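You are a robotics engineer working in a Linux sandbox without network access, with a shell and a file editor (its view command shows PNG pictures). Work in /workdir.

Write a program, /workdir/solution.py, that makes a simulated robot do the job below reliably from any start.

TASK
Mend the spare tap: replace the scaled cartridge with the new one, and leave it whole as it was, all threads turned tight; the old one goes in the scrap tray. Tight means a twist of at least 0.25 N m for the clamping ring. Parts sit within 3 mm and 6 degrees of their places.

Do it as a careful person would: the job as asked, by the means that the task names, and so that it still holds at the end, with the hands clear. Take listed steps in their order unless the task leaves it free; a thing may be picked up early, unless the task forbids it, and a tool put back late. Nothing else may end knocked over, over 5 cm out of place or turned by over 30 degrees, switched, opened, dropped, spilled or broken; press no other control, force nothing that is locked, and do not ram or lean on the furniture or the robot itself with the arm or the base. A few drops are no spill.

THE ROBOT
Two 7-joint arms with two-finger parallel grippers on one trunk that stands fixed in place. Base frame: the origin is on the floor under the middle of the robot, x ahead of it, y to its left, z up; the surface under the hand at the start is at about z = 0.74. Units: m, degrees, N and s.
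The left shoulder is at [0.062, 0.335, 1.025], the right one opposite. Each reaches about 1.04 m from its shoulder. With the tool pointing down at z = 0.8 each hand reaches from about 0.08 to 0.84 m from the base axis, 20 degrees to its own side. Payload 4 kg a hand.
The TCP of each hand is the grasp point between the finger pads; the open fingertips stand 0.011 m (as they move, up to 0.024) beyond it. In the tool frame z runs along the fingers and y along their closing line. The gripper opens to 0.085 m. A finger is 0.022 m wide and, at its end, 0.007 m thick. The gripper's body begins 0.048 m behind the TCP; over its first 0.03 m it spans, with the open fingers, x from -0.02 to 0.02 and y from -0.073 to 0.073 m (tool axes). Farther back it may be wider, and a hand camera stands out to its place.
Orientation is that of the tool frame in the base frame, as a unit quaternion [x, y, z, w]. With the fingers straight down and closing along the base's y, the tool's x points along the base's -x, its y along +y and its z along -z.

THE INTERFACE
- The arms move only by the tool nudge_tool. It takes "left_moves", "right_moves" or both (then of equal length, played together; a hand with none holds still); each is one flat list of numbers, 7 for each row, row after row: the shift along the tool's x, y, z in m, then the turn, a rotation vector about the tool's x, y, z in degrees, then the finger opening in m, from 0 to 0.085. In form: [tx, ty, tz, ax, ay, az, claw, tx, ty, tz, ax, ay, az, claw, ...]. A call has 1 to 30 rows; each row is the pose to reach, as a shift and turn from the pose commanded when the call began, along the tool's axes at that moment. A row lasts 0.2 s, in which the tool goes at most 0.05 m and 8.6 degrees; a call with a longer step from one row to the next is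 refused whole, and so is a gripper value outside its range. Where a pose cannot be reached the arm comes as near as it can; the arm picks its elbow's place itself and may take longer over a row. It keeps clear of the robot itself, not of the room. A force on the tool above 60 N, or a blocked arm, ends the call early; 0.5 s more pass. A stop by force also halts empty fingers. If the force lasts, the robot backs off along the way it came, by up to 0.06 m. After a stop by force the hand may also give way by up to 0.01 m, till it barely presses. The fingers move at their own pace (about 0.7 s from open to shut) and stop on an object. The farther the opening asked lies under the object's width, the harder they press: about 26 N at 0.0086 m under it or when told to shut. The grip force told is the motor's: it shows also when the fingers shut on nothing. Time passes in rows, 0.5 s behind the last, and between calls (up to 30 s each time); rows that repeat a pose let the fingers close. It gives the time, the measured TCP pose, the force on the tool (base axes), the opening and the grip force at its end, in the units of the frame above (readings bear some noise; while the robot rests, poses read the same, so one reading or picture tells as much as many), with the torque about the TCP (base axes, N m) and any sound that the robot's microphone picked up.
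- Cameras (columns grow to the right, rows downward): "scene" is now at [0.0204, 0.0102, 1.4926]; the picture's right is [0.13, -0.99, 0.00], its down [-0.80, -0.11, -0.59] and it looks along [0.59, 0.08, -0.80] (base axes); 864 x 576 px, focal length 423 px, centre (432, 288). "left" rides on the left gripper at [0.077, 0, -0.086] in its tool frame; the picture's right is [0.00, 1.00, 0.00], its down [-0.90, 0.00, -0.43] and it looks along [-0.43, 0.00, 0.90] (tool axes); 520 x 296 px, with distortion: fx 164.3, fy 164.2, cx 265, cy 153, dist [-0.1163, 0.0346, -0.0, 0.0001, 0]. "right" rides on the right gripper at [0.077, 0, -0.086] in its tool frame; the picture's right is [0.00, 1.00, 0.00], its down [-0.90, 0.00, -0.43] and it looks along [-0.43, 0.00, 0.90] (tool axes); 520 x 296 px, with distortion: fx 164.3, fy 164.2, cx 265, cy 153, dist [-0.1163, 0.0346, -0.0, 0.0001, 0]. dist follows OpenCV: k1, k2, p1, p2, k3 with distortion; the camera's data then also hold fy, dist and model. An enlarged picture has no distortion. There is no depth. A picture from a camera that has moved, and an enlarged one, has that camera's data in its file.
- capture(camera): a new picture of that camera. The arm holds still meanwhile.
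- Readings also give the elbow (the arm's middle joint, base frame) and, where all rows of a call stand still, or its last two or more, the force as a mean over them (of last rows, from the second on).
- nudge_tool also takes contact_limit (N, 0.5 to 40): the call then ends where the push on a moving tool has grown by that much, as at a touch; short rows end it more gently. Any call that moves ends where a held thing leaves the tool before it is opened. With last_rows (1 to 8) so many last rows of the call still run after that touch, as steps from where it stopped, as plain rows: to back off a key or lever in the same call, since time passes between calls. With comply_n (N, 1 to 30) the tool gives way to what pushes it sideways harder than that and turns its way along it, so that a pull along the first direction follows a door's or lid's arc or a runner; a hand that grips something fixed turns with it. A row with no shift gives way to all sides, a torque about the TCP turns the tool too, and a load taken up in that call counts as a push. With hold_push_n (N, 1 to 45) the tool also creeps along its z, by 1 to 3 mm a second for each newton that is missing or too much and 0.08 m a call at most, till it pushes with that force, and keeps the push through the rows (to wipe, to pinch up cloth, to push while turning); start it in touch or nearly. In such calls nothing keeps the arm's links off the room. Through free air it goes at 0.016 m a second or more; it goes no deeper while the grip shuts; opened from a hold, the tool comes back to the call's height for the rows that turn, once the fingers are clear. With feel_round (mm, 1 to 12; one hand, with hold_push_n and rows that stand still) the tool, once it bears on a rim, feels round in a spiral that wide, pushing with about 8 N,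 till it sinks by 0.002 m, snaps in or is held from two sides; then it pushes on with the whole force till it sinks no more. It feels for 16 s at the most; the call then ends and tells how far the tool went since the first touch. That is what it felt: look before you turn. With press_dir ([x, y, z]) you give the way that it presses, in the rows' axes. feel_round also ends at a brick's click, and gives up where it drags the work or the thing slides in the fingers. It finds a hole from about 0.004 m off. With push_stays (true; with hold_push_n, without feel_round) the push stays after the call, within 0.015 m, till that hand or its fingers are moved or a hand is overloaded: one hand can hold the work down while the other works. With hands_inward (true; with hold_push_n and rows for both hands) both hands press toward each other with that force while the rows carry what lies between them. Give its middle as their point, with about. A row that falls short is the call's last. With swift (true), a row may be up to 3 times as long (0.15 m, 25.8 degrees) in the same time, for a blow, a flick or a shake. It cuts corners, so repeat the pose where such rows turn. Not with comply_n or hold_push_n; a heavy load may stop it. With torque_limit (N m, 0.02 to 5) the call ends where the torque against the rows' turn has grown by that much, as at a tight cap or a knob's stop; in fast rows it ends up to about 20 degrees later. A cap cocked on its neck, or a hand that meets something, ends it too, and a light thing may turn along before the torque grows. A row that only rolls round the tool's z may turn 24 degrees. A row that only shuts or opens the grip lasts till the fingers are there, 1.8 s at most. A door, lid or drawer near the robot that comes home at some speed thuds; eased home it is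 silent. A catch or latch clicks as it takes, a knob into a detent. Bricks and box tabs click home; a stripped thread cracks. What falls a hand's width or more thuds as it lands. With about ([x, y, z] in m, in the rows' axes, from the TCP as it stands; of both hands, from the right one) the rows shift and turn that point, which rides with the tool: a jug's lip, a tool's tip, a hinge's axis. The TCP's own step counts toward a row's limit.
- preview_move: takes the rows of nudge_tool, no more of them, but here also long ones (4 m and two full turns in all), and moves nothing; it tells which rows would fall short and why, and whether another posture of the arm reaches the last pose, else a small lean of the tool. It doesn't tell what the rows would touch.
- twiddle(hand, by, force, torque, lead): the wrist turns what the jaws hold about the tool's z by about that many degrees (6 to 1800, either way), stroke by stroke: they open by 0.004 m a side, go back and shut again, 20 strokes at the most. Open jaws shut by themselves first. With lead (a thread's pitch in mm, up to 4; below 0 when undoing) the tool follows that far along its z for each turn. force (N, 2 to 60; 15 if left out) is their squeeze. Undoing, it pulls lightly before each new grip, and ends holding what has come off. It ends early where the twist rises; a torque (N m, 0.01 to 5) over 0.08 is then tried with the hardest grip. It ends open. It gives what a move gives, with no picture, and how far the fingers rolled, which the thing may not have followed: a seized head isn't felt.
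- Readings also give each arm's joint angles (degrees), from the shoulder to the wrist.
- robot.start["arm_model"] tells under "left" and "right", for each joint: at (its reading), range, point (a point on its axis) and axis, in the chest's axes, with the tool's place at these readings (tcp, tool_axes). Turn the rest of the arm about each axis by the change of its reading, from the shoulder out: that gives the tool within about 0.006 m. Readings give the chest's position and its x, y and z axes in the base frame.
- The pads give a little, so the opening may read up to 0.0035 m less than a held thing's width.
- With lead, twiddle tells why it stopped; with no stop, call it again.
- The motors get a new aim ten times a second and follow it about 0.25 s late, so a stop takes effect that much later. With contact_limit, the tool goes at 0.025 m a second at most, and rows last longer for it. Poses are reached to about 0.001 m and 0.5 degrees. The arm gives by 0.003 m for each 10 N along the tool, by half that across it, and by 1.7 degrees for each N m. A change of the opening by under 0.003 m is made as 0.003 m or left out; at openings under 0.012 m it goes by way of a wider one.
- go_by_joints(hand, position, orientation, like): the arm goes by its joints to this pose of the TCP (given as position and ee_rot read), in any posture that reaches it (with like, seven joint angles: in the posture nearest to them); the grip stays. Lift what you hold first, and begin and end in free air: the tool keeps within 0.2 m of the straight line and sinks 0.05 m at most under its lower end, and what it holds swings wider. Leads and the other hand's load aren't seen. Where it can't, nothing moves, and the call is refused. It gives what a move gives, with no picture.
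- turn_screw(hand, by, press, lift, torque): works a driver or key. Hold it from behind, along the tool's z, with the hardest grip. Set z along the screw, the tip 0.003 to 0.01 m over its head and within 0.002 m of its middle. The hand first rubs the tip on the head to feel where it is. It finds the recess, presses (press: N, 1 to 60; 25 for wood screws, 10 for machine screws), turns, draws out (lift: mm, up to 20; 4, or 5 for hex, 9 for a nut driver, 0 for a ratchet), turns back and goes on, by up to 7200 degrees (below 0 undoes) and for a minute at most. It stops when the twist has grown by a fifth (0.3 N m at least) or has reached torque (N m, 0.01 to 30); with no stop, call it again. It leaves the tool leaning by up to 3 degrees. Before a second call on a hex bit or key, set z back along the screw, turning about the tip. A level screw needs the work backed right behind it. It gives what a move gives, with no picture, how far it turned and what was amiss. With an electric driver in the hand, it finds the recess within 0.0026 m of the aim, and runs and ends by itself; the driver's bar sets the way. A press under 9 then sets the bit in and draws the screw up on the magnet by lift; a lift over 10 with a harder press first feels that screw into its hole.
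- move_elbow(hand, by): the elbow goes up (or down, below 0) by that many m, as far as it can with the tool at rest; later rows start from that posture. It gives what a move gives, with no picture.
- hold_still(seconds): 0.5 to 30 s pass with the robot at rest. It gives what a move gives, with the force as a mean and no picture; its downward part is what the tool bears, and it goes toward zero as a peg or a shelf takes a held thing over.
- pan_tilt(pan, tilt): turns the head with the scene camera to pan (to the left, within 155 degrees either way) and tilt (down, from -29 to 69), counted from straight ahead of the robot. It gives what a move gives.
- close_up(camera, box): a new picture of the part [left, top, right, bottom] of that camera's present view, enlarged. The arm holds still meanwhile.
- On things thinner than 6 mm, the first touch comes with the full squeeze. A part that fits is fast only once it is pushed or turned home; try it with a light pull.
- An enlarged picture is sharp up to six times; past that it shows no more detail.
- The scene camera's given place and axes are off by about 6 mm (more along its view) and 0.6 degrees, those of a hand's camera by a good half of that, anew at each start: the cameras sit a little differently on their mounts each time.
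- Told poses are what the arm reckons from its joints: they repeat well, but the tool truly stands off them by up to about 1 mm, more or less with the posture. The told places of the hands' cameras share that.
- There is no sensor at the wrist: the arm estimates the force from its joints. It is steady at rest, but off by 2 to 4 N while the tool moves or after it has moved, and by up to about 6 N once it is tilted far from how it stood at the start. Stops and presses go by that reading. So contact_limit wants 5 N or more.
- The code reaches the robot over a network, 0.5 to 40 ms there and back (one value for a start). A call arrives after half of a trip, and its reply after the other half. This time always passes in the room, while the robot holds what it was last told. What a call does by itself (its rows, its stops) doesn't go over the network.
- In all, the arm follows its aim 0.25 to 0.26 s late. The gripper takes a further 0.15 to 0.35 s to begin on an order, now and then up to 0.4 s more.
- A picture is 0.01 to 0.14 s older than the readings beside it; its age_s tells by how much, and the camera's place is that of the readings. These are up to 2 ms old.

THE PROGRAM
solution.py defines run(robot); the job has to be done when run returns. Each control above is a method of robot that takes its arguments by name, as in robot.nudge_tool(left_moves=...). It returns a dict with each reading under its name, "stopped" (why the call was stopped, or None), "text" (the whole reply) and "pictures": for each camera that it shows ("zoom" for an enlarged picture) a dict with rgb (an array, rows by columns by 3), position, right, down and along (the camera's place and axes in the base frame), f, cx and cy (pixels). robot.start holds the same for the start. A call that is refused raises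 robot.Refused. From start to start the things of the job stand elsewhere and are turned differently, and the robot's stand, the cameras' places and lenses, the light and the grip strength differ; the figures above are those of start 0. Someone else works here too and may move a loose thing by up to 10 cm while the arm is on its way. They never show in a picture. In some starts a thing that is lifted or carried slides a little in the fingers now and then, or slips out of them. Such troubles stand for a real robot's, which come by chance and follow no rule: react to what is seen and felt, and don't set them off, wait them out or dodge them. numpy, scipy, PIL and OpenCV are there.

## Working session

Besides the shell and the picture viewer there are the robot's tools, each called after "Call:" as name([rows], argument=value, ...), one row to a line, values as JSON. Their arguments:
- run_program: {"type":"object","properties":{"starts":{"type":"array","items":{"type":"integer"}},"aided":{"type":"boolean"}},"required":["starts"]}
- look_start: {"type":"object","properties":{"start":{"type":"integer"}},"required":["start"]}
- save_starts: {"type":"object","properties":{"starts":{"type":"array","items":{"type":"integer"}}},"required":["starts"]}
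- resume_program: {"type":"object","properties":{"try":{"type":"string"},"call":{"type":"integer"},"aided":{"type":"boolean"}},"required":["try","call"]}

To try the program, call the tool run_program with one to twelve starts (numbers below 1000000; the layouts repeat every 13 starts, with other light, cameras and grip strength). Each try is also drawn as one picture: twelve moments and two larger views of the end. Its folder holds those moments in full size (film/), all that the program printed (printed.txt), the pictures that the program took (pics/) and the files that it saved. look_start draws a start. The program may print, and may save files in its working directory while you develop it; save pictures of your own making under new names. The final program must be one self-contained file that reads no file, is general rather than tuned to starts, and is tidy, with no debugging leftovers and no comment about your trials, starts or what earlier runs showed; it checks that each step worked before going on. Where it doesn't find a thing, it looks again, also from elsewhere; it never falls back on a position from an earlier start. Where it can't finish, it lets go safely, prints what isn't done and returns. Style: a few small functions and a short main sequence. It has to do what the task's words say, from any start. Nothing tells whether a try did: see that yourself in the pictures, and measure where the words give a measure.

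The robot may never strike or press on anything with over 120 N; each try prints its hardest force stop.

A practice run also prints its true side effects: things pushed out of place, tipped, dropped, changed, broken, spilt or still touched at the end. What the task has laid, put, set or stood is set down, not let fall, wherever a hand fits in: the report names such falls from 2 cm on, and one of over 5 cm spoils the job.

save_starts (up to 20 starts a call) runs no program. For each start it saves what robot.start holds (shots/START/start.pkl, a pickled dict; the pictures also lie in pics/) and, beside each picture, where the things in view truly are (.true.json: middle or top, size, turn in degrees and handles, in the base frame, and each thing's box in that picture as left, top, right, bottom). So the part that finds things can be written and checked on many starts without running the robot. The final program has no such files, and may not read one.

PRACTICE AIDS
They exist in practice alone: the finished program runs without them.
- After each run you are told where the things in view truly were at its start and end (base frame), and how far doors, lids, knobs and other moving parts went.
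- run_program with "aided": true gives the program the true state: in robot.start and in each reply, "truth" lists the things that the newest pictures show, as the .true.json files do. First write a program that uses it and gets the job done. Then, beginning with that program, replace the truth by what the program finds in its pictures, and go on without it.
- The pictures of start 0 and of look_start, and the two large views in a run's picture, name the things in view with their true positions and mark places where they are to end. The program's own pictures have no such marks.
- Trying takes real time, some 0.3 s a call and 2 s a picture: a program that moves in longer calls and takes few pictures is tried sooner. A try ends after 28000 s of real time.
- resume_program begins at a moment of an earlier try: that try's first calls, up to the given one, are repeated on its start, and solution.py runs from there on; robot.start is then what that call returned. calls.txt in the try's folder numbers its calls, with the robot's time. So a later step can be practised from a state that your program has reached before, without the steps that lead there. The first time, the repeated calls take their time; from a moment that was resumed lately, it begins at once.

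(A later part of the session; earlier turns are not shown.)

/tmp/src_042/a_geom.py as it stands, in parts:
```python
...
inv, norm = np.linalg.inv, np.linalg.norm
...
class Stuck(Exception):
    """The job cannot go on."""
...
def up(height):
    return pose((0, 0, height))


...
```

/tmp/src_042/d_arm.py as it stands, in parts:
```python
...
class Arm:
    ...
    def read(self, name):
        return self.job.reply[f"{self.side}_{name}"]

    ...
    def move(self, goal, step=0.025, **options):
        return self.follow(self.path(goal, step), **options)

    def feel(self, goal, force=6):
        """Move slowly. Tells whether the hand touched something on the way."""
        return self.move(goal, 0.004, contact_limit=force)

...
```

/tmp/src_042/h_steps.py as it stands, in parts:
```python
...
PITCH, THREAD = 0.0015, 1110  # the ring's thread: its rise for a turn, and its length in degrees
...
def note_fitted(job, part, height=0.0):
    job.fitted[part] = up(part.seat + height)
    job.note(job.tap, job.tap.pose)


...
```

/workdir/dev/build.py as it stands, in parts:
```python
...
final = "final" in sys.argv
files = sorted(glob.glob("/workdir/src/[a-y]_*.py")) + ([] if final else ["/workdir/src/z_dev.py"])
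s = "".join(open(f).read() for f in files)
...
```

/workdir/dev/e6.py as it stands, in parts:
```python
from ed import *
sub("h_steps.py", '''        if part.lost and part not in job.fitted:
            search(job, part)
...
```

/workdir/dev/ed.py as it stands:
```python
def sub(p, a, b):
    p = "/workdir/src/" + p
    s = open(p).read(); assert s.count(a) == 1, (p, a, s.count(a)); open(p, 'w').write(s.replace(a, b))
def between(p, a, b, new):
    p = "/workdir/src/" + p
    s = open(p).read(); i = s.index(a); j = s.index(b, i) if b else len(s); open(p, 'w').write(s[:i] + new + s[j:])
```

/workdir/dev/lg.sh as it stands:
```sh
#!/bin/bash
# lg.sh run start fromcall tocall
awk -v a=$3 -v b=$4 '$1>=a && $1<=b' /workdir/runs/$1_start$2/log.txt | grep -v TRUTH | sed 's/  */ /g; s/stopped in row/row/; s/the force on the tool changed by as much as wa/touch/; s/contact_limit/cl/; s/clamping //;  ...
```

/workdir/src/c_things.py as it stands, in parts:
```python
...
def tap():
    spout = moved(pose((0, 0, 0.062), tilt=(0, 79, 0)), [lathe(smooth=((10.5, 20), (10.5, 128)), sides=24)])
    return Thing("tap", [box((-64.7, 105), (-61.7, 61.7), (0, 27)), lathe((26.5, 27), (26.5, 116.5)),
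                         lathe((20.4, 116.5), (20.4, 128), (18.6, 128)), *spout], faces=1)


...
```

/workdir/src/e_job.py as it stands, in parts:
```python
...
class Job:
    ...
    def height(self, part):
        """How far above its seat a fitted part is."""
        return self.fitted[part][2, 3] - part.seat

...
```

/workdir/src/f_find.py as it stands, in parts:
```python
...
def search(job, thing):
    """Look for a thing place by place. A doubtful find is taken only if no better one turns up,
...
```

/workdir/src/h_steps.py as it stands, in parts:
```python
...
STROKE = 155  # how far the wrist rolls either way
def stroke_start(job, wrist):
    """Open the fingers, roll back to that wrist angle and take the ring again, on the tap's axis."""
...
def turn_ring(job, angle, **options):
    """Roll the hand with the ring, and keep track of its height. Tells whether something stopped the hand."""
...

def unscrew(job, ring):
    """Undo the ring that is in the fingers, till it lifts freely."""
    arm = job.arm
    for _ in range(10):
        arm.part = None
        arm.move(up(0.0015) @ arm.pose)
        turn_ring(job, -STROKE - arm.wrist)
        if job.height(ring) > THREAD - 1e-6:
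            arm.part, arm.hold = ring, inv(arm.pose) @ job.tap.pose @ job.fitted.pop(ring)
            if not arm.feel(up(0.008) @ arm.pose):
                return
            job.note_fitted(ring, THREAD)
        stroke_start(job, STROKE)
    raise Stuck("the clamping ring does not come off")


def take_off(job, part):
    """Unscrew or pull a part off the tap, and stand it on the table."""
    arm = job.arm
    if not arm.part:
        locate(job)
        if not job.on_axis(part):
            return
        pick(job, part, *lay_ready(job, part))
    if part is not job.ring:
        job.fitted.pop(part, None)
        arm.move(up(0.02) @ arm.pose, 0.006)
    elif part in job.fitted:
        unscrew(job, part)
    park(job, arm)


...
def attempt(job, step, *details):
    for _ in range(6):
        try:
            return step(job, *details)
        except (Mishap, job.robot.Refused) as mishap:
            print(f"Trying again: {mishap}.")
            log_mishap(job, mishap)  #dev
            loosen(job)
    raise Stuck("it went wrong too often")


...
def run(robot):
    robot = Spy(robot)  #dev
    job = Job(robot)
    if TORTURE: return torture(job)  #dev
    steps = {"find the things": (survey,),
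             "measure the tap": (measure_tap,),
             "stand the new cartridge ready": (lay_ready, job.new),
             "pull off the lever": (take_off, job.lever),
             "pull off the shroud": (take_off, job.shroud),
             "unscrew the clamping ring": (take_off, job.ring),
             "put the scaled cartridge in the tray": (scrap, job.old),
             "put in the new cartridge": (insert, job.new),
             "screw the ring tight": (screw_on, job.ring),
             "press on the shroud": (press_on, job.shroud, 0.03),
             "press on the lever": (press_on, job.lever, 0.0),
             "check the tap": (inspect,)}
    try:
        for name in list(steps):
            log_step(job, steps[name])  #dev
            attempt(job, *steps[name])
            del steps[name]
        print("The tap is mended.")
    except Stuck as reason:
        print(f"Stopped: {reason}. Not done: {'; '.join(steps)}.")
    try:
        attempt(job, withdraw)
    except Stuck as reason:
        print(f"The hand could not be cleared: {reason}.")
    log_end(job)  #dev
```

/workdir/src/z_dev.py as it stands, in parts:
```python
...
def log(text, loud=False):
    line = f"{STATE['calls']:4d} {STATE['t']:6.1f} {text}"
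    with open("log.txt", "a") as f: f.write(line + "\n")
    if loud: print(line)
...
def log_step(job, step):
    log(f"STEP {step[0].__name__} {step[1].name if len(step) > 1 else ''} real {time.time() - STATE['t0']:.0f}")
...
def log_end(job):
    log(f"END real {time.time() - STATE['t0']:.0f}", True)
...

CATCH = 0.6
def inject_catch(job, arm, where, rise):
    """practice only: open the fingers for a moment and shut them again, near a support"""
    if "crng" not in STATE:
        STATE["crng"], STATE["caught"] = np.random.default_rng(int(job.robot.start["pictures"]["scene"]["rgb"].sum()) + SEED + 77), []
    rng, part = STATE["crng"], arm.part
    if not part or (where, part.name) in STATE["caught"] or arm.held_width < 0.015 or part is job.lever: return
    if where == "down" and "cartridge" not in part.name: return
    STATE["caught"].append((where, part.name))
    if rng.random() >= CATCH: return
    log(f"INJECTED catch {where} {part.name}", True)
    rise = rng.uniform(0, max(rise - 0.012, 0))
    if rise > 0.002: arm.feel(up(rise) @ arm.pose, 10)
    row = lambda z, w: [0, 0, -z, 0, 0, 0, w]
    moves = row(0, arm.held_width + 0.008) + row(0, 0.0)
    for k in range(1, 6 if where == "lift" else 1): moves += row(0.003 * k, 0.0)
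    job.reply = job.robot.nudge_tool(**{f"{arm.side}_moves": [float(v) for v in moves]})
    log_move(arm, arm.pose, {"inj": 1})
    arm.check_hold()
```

```bash
cd /workdir/dev; W=200 ./lg.sh 043 71 118 138; awk '$1>=100 && $1<=160' ../runs/043_start71/log.txt | grep TRUTH | cut -c1-160;  W=200 ./lg.sh 043 53018 158 180; awk '$1>=135 && $1<=200' ../runs/043_start53018/log.txt | grep TRUTH | cut -c1-160
```

```text
 118 199.4 FIT 16 ring match=0.76 col=0.97 p=[ 0.5928 -0.0904 0.8699] h=-90.2 tilt=1.3 TRUE [0.593, -0.09, 0.878] yaw -101.0 tilt 0 err=[-0.1 -0.3 -0.6]
 118 199.4 FIT 17 ring match=0.74 col=0.97 p=[ 0.5923 -0.0906 0.8702] h=-90.3 tilt=3.6 TRUE [0.593, -0.09, 0.878] yaw -101.0 tilt 0 err=[-0.3 -0.4 -0.3]
 118 199.4 FOUND ring views 3 at [ 0.5927 -0.0902 0.8931] match 0.86 [ 0.5929 -0.0903 0.8774] tilt 1 TRUE [0.593, -0.09, 0.878] tilt 0
 119 207.9 r p=[ 0.5924 -0.09 0.9338] h=90.0 tilt=0.2 err=[-0.3 0.2 -0.1] F=[-0.3, 0.5, 1.1] Tz=0.15 w=0.068 wr=-65 q56=1,73 
 121 208.9 FIT 18 tap match=0.64 col=0.71 p=[ 0.593 -0.0895 0.7481] h=-90.0 tilt=0.0 TRUE [0.593, -0.124, 0.812] yaw 0.0 tilt 0 err=[-0. 1.5 0.1]
 122 209.9 r p=[ 0.5935 -0.0895 0.928 ] h=90.0 tilt=0.2 err=[ 0.5 0. -0.9] F=[-0.6, 0.4, 0.7] Tz=0.04 w=0.068 wr=-65 q56=1,72 
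 123 212.2 r p=[ 0.5921 -0.0894 0.8946] h=89.9 tilt=0.3 err=[-0.9 0.1 0.7] F=[-0.8, -0.2, 0.2] Tz=0.08 w=0.068 wr=-66 q56=0,68 {'cl': 8} 
 124 214.2 r p=[ 0.5931 -0.0896 0.8947] h=89.9 tilt=0.1 err= F=[-0.4, -0.2, 0.4] Tz=0.04 w=0.048 wr=-66 q56=0,68 
 125 214.9 r p=[ 0.5931 -0.0896 0.8947] h=89.9 tilt=0.1 err=[ 0. 0. -1.5] F=[0.2, 0.2, -1.9] Tz=0.03 w=0.048 wr=-66 q56=0,68 
 126 216.5 r p=[ 0.5935 -0.0897 0.8968] h=178.9 tilt=0.4 err= F=[0.7, 2.1, 1.6] Tz=-0.46 w=0.0476 wr=-122 q56=55,84 
 126 216.5 turned -89 stopped False ring z 0.0046
 127 217.6 r p=[ 0.5931 -0.0897 0.8968] h=178.9 tilt=0.3 err=[-0.4 0. -8. ] F=[0.3, 0.4, 1.0] Tz=-0.06 w=0.0476 wr=-122 q56=54,84 {'cl': 6} ['row 2 (right hand): touchs asked; the commanded ']
 128 218.7 r p=[ 0.5931 -0.0897 0.8968] h=179.4 tilt=0.3 err= F=[-0.2, 0.3, 1.6] Tz=-0.09 w=0.0612 wr=-123 q56=54,84 
 129 223.2 r p=[ 0.5927 -0.0892 0.8978] h=-98.9 tilt=0.2 err= F=[-0.3, 1.3, 2.1] Tz=0.06 w=0.0612 wr=91 q56=-51,83 
 131 224.2 FIT 19 tap match=0.63 col=0.72 p=[ 0.5918 -0.0899 0.7481] h=-88.9 tilt=0.0 TRUE [0.593, -0.123, 0.812] yaw 1.0 tilt 0 err=[-0.6 0.1 0.1]
 132 225.2 r p=[ 0.5919 -0.0903 0.894 ] h=-98.6 tilt=0.2 err=[ 0.1 -0.4 -0.4] F=[-0.3, 0.6, 2.7] Tz=0.18 w=0.0612 wr=90 q56=-51,83 
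 133 226.8 r p=[ 0.5919 -0.0904 0.8939] h=-98.6 tilt=0.2 err= F=[0.0, 0.7, 2.6] Tz=0.2 w=0.0472 wr=90 q56=-51,83 
 134 227.5 r p=[ 0.5918 -0.0907 0.8959] h=-98.6 tilt=0.2 err=[-0.1 -0.3 0.5] F=[-0.4, 1.1, 1.7] Tz=0.07 w=0.0472 wr=91 q56=-51,83 
 135 231.5 r p=[ 0.5919 -0.0898 0.8963] h=146.9 tilt=0.1 err= F=[0.4, 2.3, 2.0] Tz=0.01 w=0.0472 wr=-94 q56=48,80 
 135 231.5 turned -245 stopped False ring z 0.0046
 136 232.6 r p=[ 0.5922 -0.0905 0.9038] h=146.6 tilt=0.2 err=[ 0.3 -0.7 -0.5] F=[0.4, 0.7, 0.7] Tz=-0.18 w=0.0472 wr=-94 q56=47,81 {'cl': 6} 
 137 235.1 r p=[ 0.5918 -0.0899 0.938 ] h=146.6 tilt=0.2 err=[-0.4 0.6 0.1] F=[-0.3, 0.8, -0.4] Tz=-0.14 w=0.0472 wr=-96 q56=45,85 {'cl': 10} 
 138 238.9 r p=[0.4071 0.0625 0.7965] h=116.1 tilt=0.5 err=[-1.8 -1.1 0.8] F=[0.2, 0.7, 0.5] Tz=0.12 w=0.0472 wr=-33 q56=46,58 
 121  208.9 TRUTH new car [0.503, -0.302, 0.783] y-9.0 t0; clampin [0.593, -0.09, 0.878] y-101.0 t0
 131  224.2 TRUTH new car [0.503, -0.302, 0.783] y-9.0 t0; clampin [0.592, -0.09, 0.878] y-97.0 t0
 145  250.6 TRUTH new car [0.503, -0.302, 0.783] y-9.0 t0
 158 286.9 FIT 26 ring match=0.72 col=0.97 p=[0.5928 0.0595 0.8693] h=-89.4 tilt=1.0 TRUE [0.593, 0.06, 0.878] yaw 156.0 tilt 0 err=[-0.1 -0.6 -1.2]
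 158 286.9 FIT 27 ring match=0.66 col=0.97 p=[0.5923 0.0588 0.8702] h=-91.8 tilt=4.3 TRUE [0.593, 0.06, 0.878] yaw 156.0 tilt 0 err=[-0.2 -0.9 -0.3]
 158 286.9 FOUND ring views 3 at [0.5928 0.0588 0.8928] match 0.82 [0.5929 0.0594 0.8768] tilt 1 TRUE [0.593, 0.06, 0.878] tilt 0
 159 295.2 l p=[0.5927 0.0584 0.9339] h=-89.8 tilt=0.3 err=[-0.1 -0.4 0.3] F=[-1.3, -1.2, 0.2] Tz=-0.1 w=0.068 wr=72 q56=-14,76 
 161 296.2 FIT 28 tap match=0.63 col=0.74 p=[0.593 0.0588 0.7478] h=-90.0 tilt=0.0 TRUE [0.593, 0.026, 0.812] yaw 0.0 tilt 0 err=[ 0.1 -0.2 -0.2]
 162 297.2 l p=[0.5929 0.0583 0.9278] h=-90.2 tilt=0.2 err=[-0.1 -0.5 -0.8] F=[-0.1, 0.5, -0.1] Tz=0.08 w=0.068 wr=73 q56=-16,75 
 163 299.5 l p=[0.5937 0.0587 0.8939] h=-90.2 tilt=0.2 err=[ 0.7 -0.1 0.3] F=[-1.0, -0.3, 1.0] Tz=0.02 w=0.068 wr=74 q56=-16,70 {'cl': 8} 
 164 301.4 l p=[0.5933 0.0586 0.8941] h=-89.8 tilt=0.1 err= F=[-0.7, 0.2, -0.2] Tz=0.1 w=0.0472 wr=73 q56=-16,71 
 165 302.1 l p=[0.5933 0.0586 0.8941] h=-89.8 tilt=0.1 err=[ 0. 0. -1.5] F=[-0.2, 0.0, -2.5] Tz=0.09 w=0.0472 wr=73 q56=-16,71 
 166 306.4 l p=[0.5938 0.0586 0.8963] h=137.4 tilt=0.3 err= F=[-0.3, -0.2, 2.8] Tz=-0.58 w=0.0472 wr=-131 q56=-60,90 
 166 306.4 turned -227 stopped False ring z 0.0046
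 167 307.6 l p=[0.5938 0.0586 0.8964] h=137.7 tilt=0.4 err=[-0. 0. -7.9] F=[0.4, 0.1, 0.5] Tz=0.05 w=0.0472 wr=-131 q56=-60,90 {'cl': 6} ['row 3 (left hand): touchs asked; the commanded p']
 168 308.7 l p=[0.5938 0.0587 0.8963] h=138.2 tilt=0.3 err= F=[-0.8, 0.1, -0.5] Tz=0.1 w=0.0616 wr=-132 q56=-60,90 
 169 313.4 l p=[0.5942 0.0585 0.8964] h=-148.5 tilt=0.2 err= F=[-1.1, -0.1, 0.3] Tz=0.05 w=0.0616 wr=92 q56=54,84 
 171 314.4 FIT 29 tap match=0.71 col=0.79 p=[0.5928 0.0587 0.7478] h=-89.4 tilt=0.0 TRUE [0.593, 0.026, 0.812] yaw 1.0 tilt 0 err=[ 0.1 -0.3 -0.2]
 172 315.4 l p=[0.5921 0.0594 0.894 ] h=-148.2 tilt=0.2 err=[-0.7 0.7 -0.1] F=[-1.7, 0.0, -0.2] Tz=-0.13 w=0.0616 wr=91 q56=54,84 
 173 316.1 l p=[0.5925 0.058 0.8941] h=-148.3 tilt=0.4 err=[-0.3 -0.7 0. ] F=[-1.2, -0.9, 0.1] Tz=-0.08 w=0.0616 wr=91 q56=54,84 
 174 316.8 l p=[0.593 0.0585 0.8937] h=-148.3 tilt=0.2 err=[ 0.2 -0.2 -0.3] F=[-0.8, -0.1, -0.1] Tz=-0.05 w=0.0616 wr=91 q56=54,84 
 175 318.6 l p=[0.593 0.0592 0.8934] h=-148.3 tilt=0.2 err= F=[-1.0, -0.4, -0.1] Tz=-0.05 w=0.048 wr=91 q56=54,84 
 176 319.4 l p=[0.593 0.0592 0.8934] h=-148.3 tilt=0.2 err=[ 0. -0. -1.5] F=[-0.4, -1.0, -4.2] Tz=-0.03 w=0.048 wr=91 q56=54,84 
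 177 323.4 l p=[0.5929 0.0587 0.8958] h=97.9 tilt=0.0 err= F=[-1.6, 1.4, 1.1] Tz=-0.07 w=0.0476 wr=-94 q56=-52,85 
 177 323.4 turned -246 stopped False ring z 0.0046
 178 324.5 l p=[0.5932 0.0595 0.9026] h=97.7 tilt=0.2 err=[ 0.3 0.8 -1.2] F=[-1.3, -0.5, -0.6] Tz=0.1 w=0.0476 wr=-94 q56=-51,85 {'cl': 6} 
 179 326.9 l p=[0.5931 0.0592 0.9388] h=97.7 tilt=0.0 err=[-0.1 -0.3 1.2] F=[-2.3, -0.2, -0.9] Tz=0.09 w=0.0476 wr=-96 q56=-49,89 {'cl': 10} 
 180 333.7 l p=[ 0.406 -0.1433 0.7983] h=-112.4 tilt=0.3 err=[-0.1 -1. 3.1] F=[-0.6, 0.1, -0.5] Tz=-0.05 w=0.0476 wr=72 q56=-19,57 
 139  255.9 TRUTH new car [0.408, -0.051, 0.775] y-176.0 t0; clampin [0.593, 0.06, 0.878] y-96.0 t0
 161  296.2 TRUTH new car [0.408, -0.051, 0.775] y-176.0 t0; clampin [0.593, 0.06, 0.878] y156.0 t0
 171  314.4 TRUTH new car [0.408, -0.051, 0.775] y-176.0 t0; clampin [0.593, 0.06, 0.878] y159.0 t0
 187  344.4 TRUTH new car [0.408, -0.051, 0.775] y-176.0 t0
```

```bash
cd /workdir/runs; python3 - <<'EOF'
import glob,re,collections
cnt=collections.Counter(); 
for f in sorted(glob.glob('0[2-4]*/log.txt')):
    L=open(f).read().split('\n'); seq=[]; on=False
    for i,l in enumerate(L):
        if 'STEP' in l: on = ('unscrew' in l) or ('take_off clamping' in l)
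        if 'MISHAP' in l and on and seq: break
        m=re.search(r'turned (-\d+) .* ring z ([\d.]+)',l)
        if m and on:
            tz=re.search(r'Tz=([-\d.]+)',L[i-1])[1]; nx=L[i+1]
            seq.append((int(m[1]),float(m[2]),float(tz), 'LIFTFAIL' if 'contact_limit' in nx and 'stopped' in nx else 'lift' if 'contact_limit' in nx else ''))
    if seq:
        fail=any(s[3]=='LIFTFAIL' for s in seq); cnt[fail]+=1
        if fail or seq[-1][2]<-0.35: print(f,seq)
print(cnt)
EOF
```

```text
Counter({False: 86})
```

```bash
cd /workdir/dev && cat > /tmp/e3.py <<'EOF'
from ed import *
between("h_steps.py", "def unscrew", "def take_off", '''def unscrew(job, ring):
    """Undo the ring that is in the fingers, till it lifts freely.
    At the very start of its thread it may stick, so from there it is first turned in a little."""
    arm = job.arm
    for _ in range(10):
        arm.part = None
        if job.height(ring) > THREAD - 1e-6:
            turn_ring(job, 40, step=10, torque_limit=0.3)
        arm.move(up(0.0015) @ arm.pose)
        turn_ring(job, -STROKE - arm.wrist)
        free = job.height(ring) > THREAD - 1e-6
        if free:
            arm.part, arm.hold = ring, inv(arm.pose) @ job.tap.pose @ job.fitted.pop(ring)
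            if not arm.feel(up(0.008) @ arm.pose):
                return
            job.note_fitted(ring, THREAD)
        stroke_start(job, STROKE - 40 * free)
    raise Stuck("the clamping ring does not come off")


''')
sub("h_steps.py", "    for _ in range(6):\n        try:", "    for _ in range(12):\n        try:")
sub("h_steps.py", '''            log_step(job, steps[name])  #dev
''', '''            log_step(job, steps[name])  #dev
            if STOP and STOP in name: return log_end(job)  #dev
''')
sub("z_dev.py", "CATCH = 0.6\n", 'CATCH, WHERE, STOP = 1, "lift clamping ring", "scaled"\n')
sub("z_dev.py", "    if rng.random() >= CATCH: return\n", "    if rng.random() >= CATCH or WHERE not in f'{where} {part.name}': return\n")
EOF
PYTHONPATH=. python3 /tmp/e3.py && python3 build.py
```

```text
1736 lines
```

Call:
run_program(starts=[65,66,67,68,70,71,73,74,53018,53024,64,72], aided=true)

```text
start 65: the program ran to its end; ended at 309 s after 157 calls; force stops 0; side effects: none; picture: runs/044_start65/film.png
truly, at the start (base frame, m): new cartridge middle [0.471, -0.118, 0.757], turned 95.0 degrees; domed shroud middle [0.643, 0.06, 0.878], turned 0.0 degrees; mixer lever middle [0.643, 0.027, 0.905], turned 0.0 degrees; tap scrap top [0.608, 0.23, 0.752], turned -90.0 degrees; spare tap middle [0.643, 0.026, 0.812], turned 0.0 degrees
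truly, at the end (base frame, m): new cartridge middle [0.457, 0.003, 0.775], turned -129.0 degrees; clamping ring middle [0.458, 0.184, 0.747], turned -144.0 degrees; domed shroud middle [0.459, 0.096, 0.758], turned -1.0 degrees; mixer lever middle [0.474, 0.038, 0.753], turned 45.0 degrees; scaled cartridge middle [0.642, 0.059, 0.875], turned 0.0 degrees; tap scrap top [0.608, 0.23, 0.752], turned -90.0 degrees; scrap tray middle [0.608, 0.23, 0.76], turned -90.0 degrees; spare tap middle [0.643, 0.027, 0.812], turned 0.0 degrees; red work board middle [0.663, 0.035, 0.744], turned -90.0 degrees
Trying again: the lever slipped out of the hand.
  61  119.2 MISHAP the lever slipped out of the hand
 126  249.4 INJECTED catch lift clamping ring
Trying again: the clamping ring slipped out of the hand.
 132  257.5 MISHAP the clamping ring slipped out of the hand
 157  308.7 END real 389

start 66: the program ran to its end; ended at 329 s after 173 calls; force stops 0; side effects: none; picture: runs/044_start66/film.png
truly, at the start (base frame, m): new cartridge middle [0.416, 0.019, 0.756], turned -92.0 degrees; domed shroud middle [0.593, 0.06, 0.878], turned 0.0 degrees; mixer lever middle [0.593, 0.027, 0.905], turned 0.0 degrees; tap scrap top [0.558, 0.23, 0.752], turned -90.0 degrees; scrap tray middle [0.558, 0.23, 0.76], turned -90.0 degrees; spare tap middle [0.593, 0.027, 0.812], turned 0.0 degrees
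truly, at the end (base frame, m): new cartridge middle [0.413, -0.058, 0.775], turned 57.0 degrees; clamping ring middle [0.414, -0.149, 0.747], turned 144.0 degrees; domed shroud middle [0.409, 0.181, 0.753], turned 0.0 degrees; mixer lever middle [0.41, 0.057, 0.753], turned 0.0 degrees; scaled cartridge middle [0.593, 0.06, 0.882], turned 11.0 degrees; tap scrap top [0.558, 0.23, 0.752], turned -90.0 degrees; spare tap middle [0.593, 0.026, 0.812], turned 0.0 degrees; red work board middle [0.613, 0.035, 0.744], turned -90.0 degrees; scrap tray middle [0.558, 0.23, 0.76], turned -90.0 degrees
Trying again: the new cartridge slipped out of the hand.
  38   69.9 MISHAP the new cartridge slipped out of the hand
 142  265.6 INJECTED catch lift clamping ring
Trying again: the clamping ring slipped out of the hand.
 148  275.1 MISHAP the clamping ring slipped out of the hand
 173  329.2 END real 402

start 67: the program ran to its end; ended at 184 s after 98 calls; force stops 0; side effects: none; picture: runs/044_start67/film.png
truly, at the start (base frame, m): new cartridge middle [0.562, -0.29, 0.783], turned 83.0 degrees; domed shroud middle [0.643, -0.04, 0.878], turned 0.0 degrees; mixer lever middle [0.643, -0.073, 0.905], turned 0.0 degrees; tap scrap top [0.608, 0.13, 0.752], turned -90.0 degrees; scrap tray middle [0.608, 0.13, 0.76], turned -90.0 degrees; spare tap middle [0.643, -0.073, 0.812], turned 0.0 degrees
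truly, at the end (base frame, m): new cartridge middle [0.562, -0.29, 0.783], turned 83.0 degrees; clamping ring middle [0.462, 0.113, 0.747], turned 33.0 degrees; domed shroud middle [0.461, 0.024, 0.753], turned 0.0 degrees; mixer lever middle [0.461, -0.099, 0.753], turned -1.0 degrees; scaled cartridge middle [0.643, -0.041, 0.875], turned 0.0 degrees; tap scrap top [0.608, 0.13, 0.752], turned -90.0 degrees; scrap tray middle [0.608, 0.13, 0.76], turned -90.0 degrees; spare tap middle [0.643, -0.073, 0.812], turned 0.0 degrees; red work board middle [0.663, -0.065, 0.744], turned -90.0 degrees
  90  167.6 INJECTED catch lift clamping ring
  98  183.7 END real 212

start 68: the program ran to its end; ended at 222 s after 121 calls; force stops 0; side effects: none; picture: runs/044_start68/film.png
truly, at the start (base frame, m): new cartridge middle [0.542, -0.283, 0.783], turned 144.0 degrees; domed shroud middle [0.643, -0.04, 0.878], turned 0.0 degrees; mixer lever middle [0.643, -0.073, 0.905], turned 0.0 degrees; tap scrap top [0.608, 0.13, 0.752], turned -90.0 degrees; scrap tray middle [0.608, 0.13, 0.76], turned -90.0 degrees; spare tap middle [0.643, -0.073, 0.812], turned 0.0 degrees; red work board middle [0.663, -0.065, 0.744], turned -90.0 degrees
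truly, at the end (base frame, m): new cartridge middle [0.542, -0.283, 0.783], turned 144.0 degrees; clamping ring middle [0.461, 0.115, 0.747], turned 96.0 degrees; domed shroud middle [0.462, 0.026, 0.753], turned 0.0 degrees; mixer lever middle [0.461, -0.098, 0.753], turned 0.0 degrees; scaled cartridge middle [0.643, -0.041, 0.875], turned 0.0 degrees; tap scrap top [0.608, 0.13, 0.752], turned -90.0 degrees; scrap tray middle [0.608, 0.13, 0.76], turned -90.0 degrees; spare tap middle [0.643, -0.074, 0.812], turned 0.0 degrees; red work board middle [0.663, -0.065, 0.744], turned -90.0 degrees
  89  166.3 INJECTED catch lift clamping ring
Trying again: the clamping ring slipped out of the hand.
  95  174.8 MISHAP the clamping ring slipped out of the hand
 121  221.8 END real 280

start 70: the program ran to its end; ended at 326 s after 153 calls; force stops 0; side effects: none; picture: runs/044_start70/film.png
truly, at the start (base frame, m): new cartridge middle [0.556, -0.203, 0.783], turned -40.0 degrees; domed shroud middle [0.643, 0.06, 0.878], turned 0.0 degrees; mixer lever middle [0.643, 0.027, 0.905], turned 0.0 degrees; tap scrap top [0.608, 0.23, 0.752], turned -90.0 degrees
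truly, at the end (base frame, m): new cartridge middle [0.459, -0.028, 0.775], turned -31.0 degrees; clamping ring middle [0.459, 0.153, 0.747], turned -144.0 degrees; domed shroud middle [0.46, 0.064, 0.753], turned 0.0 degrees; mixer lever middle [0.579, 0.125, 0.773], turned 8.0 degrees; scaled cartridge middle [0.643, 0.06, 0.883], turned 21.0 degrees; tap scrap top [0.611, 0.281, 0.752], turned -109.0 degrees; scrap tray middle [0.611, 0.281, 0.76], turned -109.0 degrees; spare tap middle [0.643, 0.026, 0.812], turned 0.0 degrees; red work board middle [0.663, 0.035, 0.744], turned -90.0 degrees
Trying again: the lever slipped out of the hand.
  60  118.7 MISHAP the lever slipped out of the hand
 123  263.0 INJECTED catch lift clamping ring
Trying again: the clamping ring slipped out of the hand.
 129  271.8 MISHAP the clamping ring slipped out of the hand
 153  325.6 END real 424

start 71: the program ran to its end; ended at 210 s after 117 calls; force stops 0; side effects: none; picture: runs/044_start71/film.png
truly, at the start (base frame, m): new cartridge middle [0.503, -0.302, 0.783], turned -9.0 degrees; domed shroud middle [0.593, -0.09, 0.878], turned 0.0 degrees; mixer lever middle [0.593, -0.123, 0.905], turned 0.0 degrees; tap scrap top [0.558, 0.08, 0.752], turned -90.0 degrees; scrap tray middle [0.558, 0.08, 0.76], turned -90.0 degrees; spare tap middle [0.593, -0.124, 0.812], turned 0.0 degrees
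truly, at the end (base frame, m): new cartridge middle [0.503, -0.302, 0.783], turned -9.0 degrees; clamping ring middle [0.41, 0.003, 0.747], turned -158.0 degrees; domed shroud middle [0.411, -0.087, 0.753], turned 0.0 degrees; mixer lever middle [0.445, -0.206, 0.753], turned 30.0 degrees; scaled cartridge middle [0.593, -0.092, 0.875], turned 0.0 degrees; tap scrap top [0.558, 0.08, 0.752], turned -90.0 degrees; scrap tray middle [0.558, 0.08, 0.76], turned -90.0 degrees; spare tap middle [0.593, -0.124, 0.812], turned 0.0 degrees; red work board middle [0.613, -0.115, 0.744], turned -90.0 degrees
Trying again: the lever slipped out of the hand.
  38   64.3 MISHAP the lever slipped out of the hand
 109  194.5 INJECTED catch lift clamping ring
 117  209.9 END real 270

start 73: the program ran to its end; ended at 287 s after 144 calls; force stops 0; side effects: none; picture: runs/044_start73/film.png
truly, at the start (base frame, m): new cartridge middle [0.611, -0.227, 0.783], turned -87.0 degrees; domed shroud middle [0.643, 0.01, 0.878], turned 0.0 degrees; mixer lever middle [0.643, -0.023, 0.905], turned 0.0 degrees; tap scrap top [0.608, 0.18, 0.752], turned -90.0 degrees; scrap tray middle [0.608, 0.18, 0.76], turned -90.0 degrees; spare tap middle [0.643, -0.024, 0.812], turned 0.0 degrees
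truly, at the end (base frame, m): new cartridge middle [0.46, -0.074, 0.775], turned -120.0 degrees; clamping ring middle [0.462, -0.164, 0.747], turned -145.0 degrees; domed shroud middle [0.461, 0.165, 0.753], turned 0.0 degrees; mixer lever middle [0.461, 0.042, 0.753], turned 0.0 degrees; scaled cartridge middle [0.643, 0.009, 0.875], turned 1.0 degrees; tap scrap top [0.608, 0.18, 0.752], turned -90.0 degrees; spare tap middle [0.643, -0.023, 0.812], turned 0.0 degrees; red work board middle [0.663, -0.015, 0.744], turned -90.0 degrees; scrap tray middle [0.608, 0.18, 0.76], turned -90.0 degrees
 113  225.1 INJECTED catch lift clamping ring
Trying again: the clamping ring slipped out of the hand.
 119  234.2 MISHAP the clamping ring slipped out of the hand
 144  287.2 END real 353

start 74: the program ran to its end; ended at 250 s after 127 calls; force stops 0; side effects: none; picture: runs/044_start74/film.png
truly, at the start (base frame, m): new cartridge middle [0.541, -0.154, 0.783], turned -12.0 degrees; domed shroud middle [0.643, 0.06, 0.878], turned 0.0 degrees; mixer lever middle [0.643, 0.027, 0.905], turned 0.0 degrees; tap scrap top [0.608, 0.23, 0.752], turned -90.0 degrees; scrap tray middle [0.608, 0.23, 0.76], turned -90.0 degrees
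truly, at the end (base frame, m): new cartridge middle [0.541, -0.154, 0.783], turned -12.0 degrees; clamping ring middle [0.462, -0.083, 0.747], turned -161.0 degrees; domed shroud middle [0.462, 0.156, 0.753], turned 0.0 degrees; mixer lever middle [0.461, 0.033, 0.753], turned 0.0 degrees; scaled cartridge middle [0.643, 0.06, 0.883], turned 21.0 degrees; tap scrap top [0.608, 0.23, 0.752], turned -90.0 degrees; spare tap middle [0.643, 0.026, 0.812], turned 0.0 degrees; red work board middle [0.663, 0.035, 0.744], turned -90.0 degrees; scrap tray middle [0.608, 0.23, 0.76], turned -90.0 degrees
  96  187.3 INJECTED catch lift clamping ring
Trying again: the clamping ring slipped out of the hand.
 102  196.4 MISHAP the clamping ring slipped out of the hand
 127  250.3 END real 298

start 53018: the program ran to its end; ended at 328 s after 165 calls; force stops 0; side effects: none; picture: runs/044_start53018/film.png
truly, at the start (base frame, m): new cartridge middle [0.402, -0.01, 0.759], turned 101.0 degrees; domed shroud middle [0.593, 0.06, 0.878], turned 0.0 degrees; mixer lever middle [0.593, 0.027, 0.905], turned 0.0 degrees; tap scrap top [0.558, 0.23, 0.752], turned -90.0 degrees; spare tap middle [0.593, 0.027, 0.812], turned 0.0 degrees; scrap tray middle [0.558, 0.23, 0.76], turned -90.0 degrees
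truly, at the end (base frame, m): new cartridge middle [0.408, -0.05, 0.775], turned 180.0 degrees; clamping ring middle [0.407, -0.142, 0.747], turned 136.0 degrees; domed shroud middle [0.412, 0.189, 0.753], turned 0.0 degrees; mixer lever middle [0.411, 0.066, 0.753], turned 1.0 degrees; scaled cartridge middle [0.593, 0.06, 0.882], turned 12.0 degrees; tap scrap top [0.558, 0.23, 0.752], turned -90.0 degrees; spare tap middle [0.593, 0.026, 0.812], turned 0.0 degrees; red work board middle [0.613, 0.035, 0.744], turned -90.0 degrees; scrap tray middle [0.558, 0.23, 0.76], turned -90.0 degrees
 134  264.6 INJECTED catch lift clamping ring
Trying again: the clamping ring slipped out of the hand.
 140  273.5 MISHAP the clamping ring slipped out of the hand
 165  327.7 END real 394

start 53024: the program ran to its end; ended at 237 s after 122 calls; force stops 0; side effects: none; picture: runs/044_start53024/film.png
truly, at the start (base frame, m): new cartridge middle [0.491, 0.001, 0.783], turned -35.0 degrees; domed shroud middle [0.593, 0.11, 0.878], turned 0.0 degrees; mixer lever middle [0.593, 0.077, 0.905], turned 0.0 degrees; tap scrap top [0.558, 0.28, 0.752], turned -90.0 degrees; spare tap middle [0.593, 0.076, 0.812], turned 0.0 degrees; red work board middle [0.613, 0.085, 0.744], turned -90.0 degrees; scrap tray middle [0.558, 0.28, 0.76], turned -90.0 degrees
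truly, at the end (base frame, m): new cartridge middle [0.491, 0.001, 0.783], turned -35.0 degrees; clamping ring middle [0.408, -0.032, 0.747], turned 117.0 degrees; domed shroud middle [0.41, 0.208, 0.753], turned 0.0 degrees; mixer lever middle [0.41, 0.085, 0.753], turned 0.0 degrees; scaled cartridge middle [0.593, 0.11, 0.882], turned 11.0 degrees; tap scrap top [0.558, 0.28, 0.752], turned -90.0 degrees; spare tap middle [0.593, 0.076, 0.812], turned 0.0 degrees; red work board middle [0.613, 0.085, 0.744], turned -90.0 degrees; scrap tray middle [0.558, 0.28, 0.76], turned -90.0 degrees
  91  171.1 INJECTED catch lift clamping ring
Trying again: the clamping ring slipped out of the hand.
  97  182.4 MISHAP the clamping ring slipped out of the hand
 122  236.9 END real 309

start 64: the program ran to its end; ended at 293 s after 150 calls; force stops 0; side effects: none; picture: runs/044_start64/film.png
truly, at the start (base frame, m): new cartridge middle [0.512, -0.236, 0.757], turned -85.0 degrees; domed shroud middle [0.693, -0.09, 0.878], turned 0.0 degrees; mixer lever middle [0.693, -0.123, 0.905], turned 0.0 degrees; tap scrap top [0.658, 0.08, 0.752], turned -90.0 degrees
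truly, at the end (base frame, m): new cartridge middle [0.514, -0.116, 0.775], turned 46.0 degrees; clamping ring middle [0.514, -0.295, 0.747], turned 108.0 degrees; domed shroud middle [0.515, -0.207, 0.753], turned 0.0 degrees; mixer lever middle [0.514, 0.002, 0.753], turned 0.0 degrees; scaled cartridge middle [0.693, -0.09, 0.883], turned -19.0 degrees; tap scrap top [0.658, 0.08, 0.752], turned -90.0 degrees; spare tap middle [0.693, -0.124, 0.812], turned 0.0 degrees; red work board middle [0.713, -0.115, 0.744], turned -90.0 degrees; scrap tray middle [0.658, 0.08, 0.76], turned -90.0 degrees
 119  230.4 INJECTED catch lift clamping ring
Trying again: the clamping ring slipped out of the hand.
 125  240.2 MISHAP the clamping ring slipped out of the hand
 150  292.7 END real 348

start 72: the program ran to its end; ended at 250 s after 124 calls; force stops 0; side effects: none; picture: runs/044_start72/film.png
truly, at the start (base frame, m): new cartridge middle [0.543, -0.159, 0.783], turned 144.0 degrees; domed shroud middle [0.643, 0.01, 0.878], turned 0.0 degrees; mixer lever middle [0.643, -0.023, 0.905], turned 0.0 degrees; tap scrap top [0.608, 0.18, 0.752], turned -90.0 degrees; scrap tray middle [0.608, 0.18, 0.76], turned -90.0 degrees; spare tap middle [0.643, -0.024, 0.812], turned 0.0 degrees
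truly, at the end (base frame, m): new cartridge middle [0.542, -0.159, 0.783], turned 144.0 degrees; clamping ring middle [0.458, -0.131, 0.747], turned -110.0 degrees; domed shroud middle [0.462, 0.11, 0.753], turned 0.0 degrees; mixer lever middle [0.461, -0.013, 0.753], turned 1.0 degrees; scaled cartridge middle [0.643, 0.01, 0.883], turned 23.0 degrees; tap scrap top [0.608, 0.18, 0.752], turned -90.0 degrees; spare tap middle [0.642, -0.024, 0.812], turned 0.0 degrees; red work board middle [0.663, -0.015, 0.744], turned -90.0 degrees; scrap tray middle [0.608, 0.18, 0.76], turned -90.0 degrees
  93  185.2 INJECTED catch lift clamping ring
Trying again: the clamping ring slipped out of the hand.
  99  194.7 MISHAP the clamping ring slipped out of the hand
 124  249.5 END real 301
```

```bash
cd /workdir/dev; for d in ../runs/044_*; do echo == $d $(awk '/INJECTED catch lift clamping/{f=1} f' $d/log.txt | grep -B1 turned | grep -o "Tz=[-0-9.]*\|turned [-0-9]*" | tr '\n' ' '); done; W=220 ./lg.sh 044 70 50 100 | grep -v "FIT .* match=0.[012]"
```

```text
== ../runs/044_start53018 Tz=0.12 turned 40 Tz=-0.01 turned -262
== ../runs/044_start53024 Tz=0.01 turned 40 Tz=-0.01 turned -269
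== ../runs/044_start64 Tz=0.26 turned 40 Tz=0.24 turned -134
== ../runs/044_start65 Tz=0.04 turned 40 Tz=-0.05 turned -264
== ../runs/044_start66 Tz=0.13 turned 40 Tz=0.04 turned -268
== ../runs/044_start67
== ../runs/044_start68 Tz=0.05 turned 40 Tz=-0.07 turned -136
== ../runs/044_start70 Tz=-0.1 turned 40 Tz=0.05 turned -265
== ../runs/044_start71
== ../runs/044_start72 Tz=-0.11 turned 40 Tz=-0.06 turned -258
== ../runs/044_start73 Tz=0.01 turned 40 Tz=0.03 turned -260
== ../runs/044_start74 Tz=-0.07 turned 40 Tz=0.05 turned -261
 50 106.0 l p=[0.6443 0.0594 0.9543] h=-90.6 tilt=0.5 err=[ 1.6 -0.2 -1.4] F=[-1.8, -0.1, -2.1] Tz=0.0 w=0.0645 wr=61 q56=10,87 
 52 107.0 FIT 13 tap match=0.58 col=0.99 p=[0.6429 0.0597 0.7481] h=-90.5 tilt=0.0 TRUE [0.643, 0.026, 0.812] yaw 0.0 tilt 0 err=[-0.4 0.7 0.1]
 53 108.2 l p=[0.6433 0.0595 0.9511] h=-90.6 tilt=0.2 err=[ 0.4 -0.2 0.4] F=[-2.0, -0.1, -2.0] Tz=0.13 w=0.0645 wr=61 q56=10,86 
 54 110.5 l p=[0.6424 0.0606 0.9151] h=-90.5 tilt=0.2 err=[-0.5 0.9 -0.6] F=[-2.9, 0.2, 0.2] Tz=0.05 w=0.0645 wr=60 q56=11,80 {'cl': 8} 
 55 112.2 l p=[0.643 0.0602 0.9152] h=-90.5 tilt=0.3 err= F=[-3.0, 0.1, -0.2] Tz=-0.03 w=0.0439 wr=60 q56=11,80 
 56 113.6 l p=[0.6426 0.0603 0.9355] h=-90.5 tilt=0.2 err=[-0.4 0.1 0.3] F=[-2.5, 0.5, -4.0] Tz=-0.23 w=0.0439 wr=61 q56=11,83 ['heard: pop']
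 57 115.6 l p=[0.552 0.0917 0.9317] h=-90.0 tilt=0.5 err=[ 92.7 -32. 138.5] F=[-2.0, 0.9, -1.3] Tz=-0.07 w=0.0203 wr=57 q56=10,68 ['row 8 (left hand): the held thing left the tool; the commanded pose is now the measured 
 58 116.3 l p=[0.552 0.0916 0.9317] h=-90.0 tilt=0.4 err= F=[-1.9, 1.1, -1.5] Tz=0.01 w=0.0 wr=57 q56=10,68 
 59 117.8 l p=[0.552 0.0916 0.9316] h=-90.0 tilt=0.4 err= F=[-1.9, 1.3, -1.2] Tz=0.0 w=0.064 wr=57 q56=10,68 
 60 118.7 l p=[0.5509 0.0915 0.9771] h=-90.0 tilt=0.3 err=[-0.8 0. 0.5] F=[-1.9, -0.2, -2.2] Tz=-0.14 w=0.064 wr=57 q56=10,75 
 60 118.7 MISHAP the lever slipped out of the hand
 61 122.5 l p=[0.3596 0.3296 1.084 ] h=-59.8 tilt=0.5 err=[-0.4 -0.4 -1. ] F=[-1.5, 0.6, -2.9] Tz=-0.08 w=0.064 wr=60 q56=-0,80 
 62 122.5 CHANGE [0.5698 0.1422 0.7645] 0.64
 63 126.2 l p=[0.5312 0.2091 0.9742] h=-60.3 tilt=0.4 err=[ 0. 0. -0.9] F=[-0.5, 0.5, -1.0] Tz=0.2 w=0.0853 wr=42 q56=5,69 
 66 129.8 l p=[0.5698 0.0402 0.9735] h=-89.8 tilt=0.4 err=[ 0. -1.2 -1.6] F=[-2.2, 0.3, -1.5] Tz=0.01 w=0.0853 wr=54 q56=11,80 
 69 133.7 l p=[0.6571 0.0924 0.9753] h=-29.9 tilt=0.3 err=[0. 0.6 0.2] F=[-3.6, -0.6, -2.2] Tz=0.07 w=0.0853 wr=8 q56=2,89 
 71 134.7 FIT 14 lever match=0.43 col=1.00 p=[0.5729 0.1596 0.7481] h=-78.1 tilt=0.0 TRUE [0.58, 0.125, 0.773] yaw 9.0 tilt 13 err=[ -5.8 3.1 -12. ]
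 71 134.7 FIT 15 lever match=0.57 col=1.00 p=[0.5737 0.1545 0.7517] h=-79.7 tilt=11.4 TRUE [0.58, 0.125, 0.773] yaw 9.0 tilt 13 err=[-6.4 2.5 -3.1]
 71 134.7 FIT 19 lever match=0.37 col=0.95 p=[0.5746 0.1559 0.7739] h=-77.4 tilt=180.0 TRUE [0.58, 0.125, 0.773] yaw 9.0 tilt 13 err=[ -3.6 -0.5 -12. ]
 71 134.7 FIT 20 lever match=0.38 col=0.94 p=[0.5739 0.1563 0.7729] h=-78.0 tilt=176.7 TRUE [0.58, 0.125, 0.773] yaw 9.0 tilt 13 err=[ -4. -0.2 -12.6]
 71 134.7 FIT 21 lever match=0.41 col=1.00 p=[0.5752 0.1507 0.7562] h=-81.1 tilt=22.0 TRUE [0.58, 0.125, 0.773] yaw 9.0 tilt 13 err=[-5.3 3.7 6.3]
 71 134.7 FIT 22 lever match=0.65 col=1.00 p=[0.5746 0.154 0.7523] h=-81.2 tilt=12.8 TRUE [0.58, 0.125, 0.773] yaw 9.0 tilt 13 err=[-5.7 2.5 -1.9]
 71 134.7 FOUND lever views 3 at [0.5698 0.1422 0.7645] match 0.60 [0.5789 0.1263 0.7719] tilt 13 TRUE [0.58, 0.125, 0.773] tilt 13
 71 134.7 STEP take_off shroud real 174
 72 167.1 l p=[0.6429 0.0596 0.9259] h=-90.6 tilt=0.0 err=[-0. -0.1 -0.5] F=[-1.5, -0.5, -0.7] Tz=-0.11 w=0.0733 wr=60 q56=11,82 
 74 168.1 FIT 23 tap match=0.55 col=1.00 p=[0.6427 0.0591 0.7481] h=-89.8 tilt=0.0 TRUE [0.643, 0.026, 0.812] yaw 0.0 tilt 0 err=[-0.2 0.1 0.1]
 75 169.2 l p=[0.6426 0.0594 0.9213] h=-90.0 tilt=0.1 err=[-0.1 0.3 -0.1] F=[-0.4, -0.9, -1.0] Tz=0.03 w=0.0733 wr=60 q56=11,81 
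 76 171.4 l p=[0.6428 0.0595 0.8859] h=-89.5 tilt=0.5 err=[ 0.1 0.4 -0.5] F=[-1.7, -0.2, -2.5] Tz=0.05 w=0.0733 wr=59 q56=12,76 {'cl': 8} 
 77 173.3 l p=[0.6432 0.0595 0.8863] h=-89.5 tilt=0.4 err= F=[-2.7, 0.1, -2.0] Tz=0.18 w=0.0528 wr=59 q56=12,76 
 78 174.6 l p=[0.6429 0.0598 0.9066] h=-89.5 tilt=0.5 err=[-0.3 0.3 0.3] F=[-1.9, 0.3, -2.6] Tz=-0.14 w=0.0528 wr=59 q56=11,80 ['heard: pop']
 79 176.8 l p=[0.6429 0.0595 0.9383] h=-89.5 tilt=0.4 err=[ 0. -0.3 0.4] F=[-2.5, 1.5, -1.9] Tz=-0.25 w=0.0528 wr=60 q56=11,84 {'cl': 10} 
 80 180.7 l p=[0.4588 0.0634 0.7909] h=-90.0 tilt=0.3 err=[-0.5 -0.1 -1.4] F=[-1.8, -0.4, -3.1] Tz=0.3 w=0.0528 wr=44 q56=14,41 
 81 183.3 l p=[0.4602 0.0635 0.7624] h=-89.5 tilt=0.5 err=[ 0.9 -0. 8.1] F=[-1.9, -0.9, -1.8] Tz=0.02 w=0.0528 wr=43 q56=15,38 {'cl': 6} ['row 10 (left hand): touchs asked; the commanded ']
 81 183.3 set down shroud high 0.0001
 82 184.6 l p=[0.4602 0.0635 0.7624] h=-89.5 tilt=0.5 err= F=[-1.7, -0.8, -2.1] Tz=0.02 w=0.0733 wr=43 q56=15,38 
 83 185.7 l p=[0.4597 0.0637 0.8076] h=-89.5 tilt=0.5 err=[-0.5 0.6 0.2] F=[-3.3, -0.3, -0.9] Tz=-0.22 w=0.0733 wr=44 q56=14,44 
 83 185.7 STEP take_off ring real 221
 84 189.5 l p=[0.644 0.0595 0.9287] h=-90.0 tilt=0.1 err=[ 1.3 0.4 -0.5] F=[-4.3, -0.1, -0.2] Tz=0.08 w=0.0684 wr=60 q56=12,82 
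 86 190.5 FIT 24 tap match=0.62 col=0.72 p=[0.6429 0.0598 0.7481] h=-89.8 tilt=0.0 TRUE [0.643, 0.026, 0.812] yaw 0.0 tilt 0 err=[0. 0.8 0.1]
 87 191.5 l p=[0.6426 0.0595 0.9245] h=-89.5 tilt=0.1 err=[-0.3 -0.3 0.3] F=[-4.2, 0.7, -0.6] Tz=-0.17 w=0.0684 wr=59 q56=12,82 
 88 193.8 l p=[0.643 0.0592 0.8887] h=-90.0 tilt=0.4 err=[ 0.1 -0.6 -0.5] F=[-2.1, 0.5, 0.1] Tz=0.1 w=0.0684 wr=59 q56=12,77 {'cl': 8} 
 89 195.6 l p=[0.6431 0.0594 0.8886] h=-90.0 tilt=0.4 err= F=[-3.7, 0.5, 0.2] Tz=-0.01 w=0.0473 wr=59 q56=12,77 
 90 196.3 l p=[0.6431 0.0594 0.8886] h=-90.0 tilt=0.4 err=[ 0. 0. -1.5] F=[-3.6, 0.8, 0.1] Tz=0.0 w=0.0473 wr=59 q56=12,77 
 91 200.3 l p=[0.6428 0.0595 0.8898] h=124.1 tilt=0.1 err= F=[-2.4, 1.8, -5.0] Tz=0.05 w=0.0473 wr=-128 q56=-44,84 
 91 200.3 turned -214 stopped False ring z 0.0009
 92 201.4 l p=[0.6429 0.0598 0.8909] h=124.1 tilt=0.1 err= F=[-2.6, -0.4, -1.5] Tz=-0.1 w=0.0616 wr=-128 q56=-44,85 
 93 206.3 l p=[0.6432 0.0598 0.8908] h=-159.1 tilt=0.4 err= F=[-1.7, -0.9, -2.2] Tz=-0.18 w=0.0616 wr=115 q56=42,83 
 95 207.3 FIT 25 tap match=0.59 col=0.74 p=[0.6423 0.0594 0.7481] h=-89.5 tilt=0.0 TRUE [0.643, 0.026, 0.812] yaw 0.0 tilt 0 err=[-0.4 0.4 0.1]
 96 209.6 l p=[0.6429 0.0598 0.891 ] h=-158.8 tilt=0.4 err= F=[-2.5, -0.4, 0.6] Tz=-0.2 w=0.0481 wr=114 q56=42,83 
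 97 211.0 l p=[0.6429 0.0598 0.891 ] h=-158.8 tilt=0.4 err=[ 0. -0. -1.5] F=[-1.7, -1.0, -5.8] Tz=-0.19 w=0.0481 wr=114 q56=42,83 
 98 215.7 l p=[0.643 0.0598 0.8922] h=110.5 tilt=0.0 err= F=[-1.9, 0.9, -4.6] Tz=0.02 w=0.0481 wr=-111 q56=-54,89 
 98 215.7 turned -269 stopped False ring z 0.0020
 99 218.0 l p=[0.6428 0.0599 0.891 ] h=110.4 tilt=0.1 err= F=[-2.8, -0.2, -0.9] Tz=0.2 w=0.0611 wr=-111 q56=-54,89 
 100 222.5 l p=[0.6423 0.0597 0.8916] h=-155.6 tilt=0.2 err= F=[-1.8, -0.9, -2.7] Tz=0.06 w=0.0611 wr=109 q56=48,85 
```

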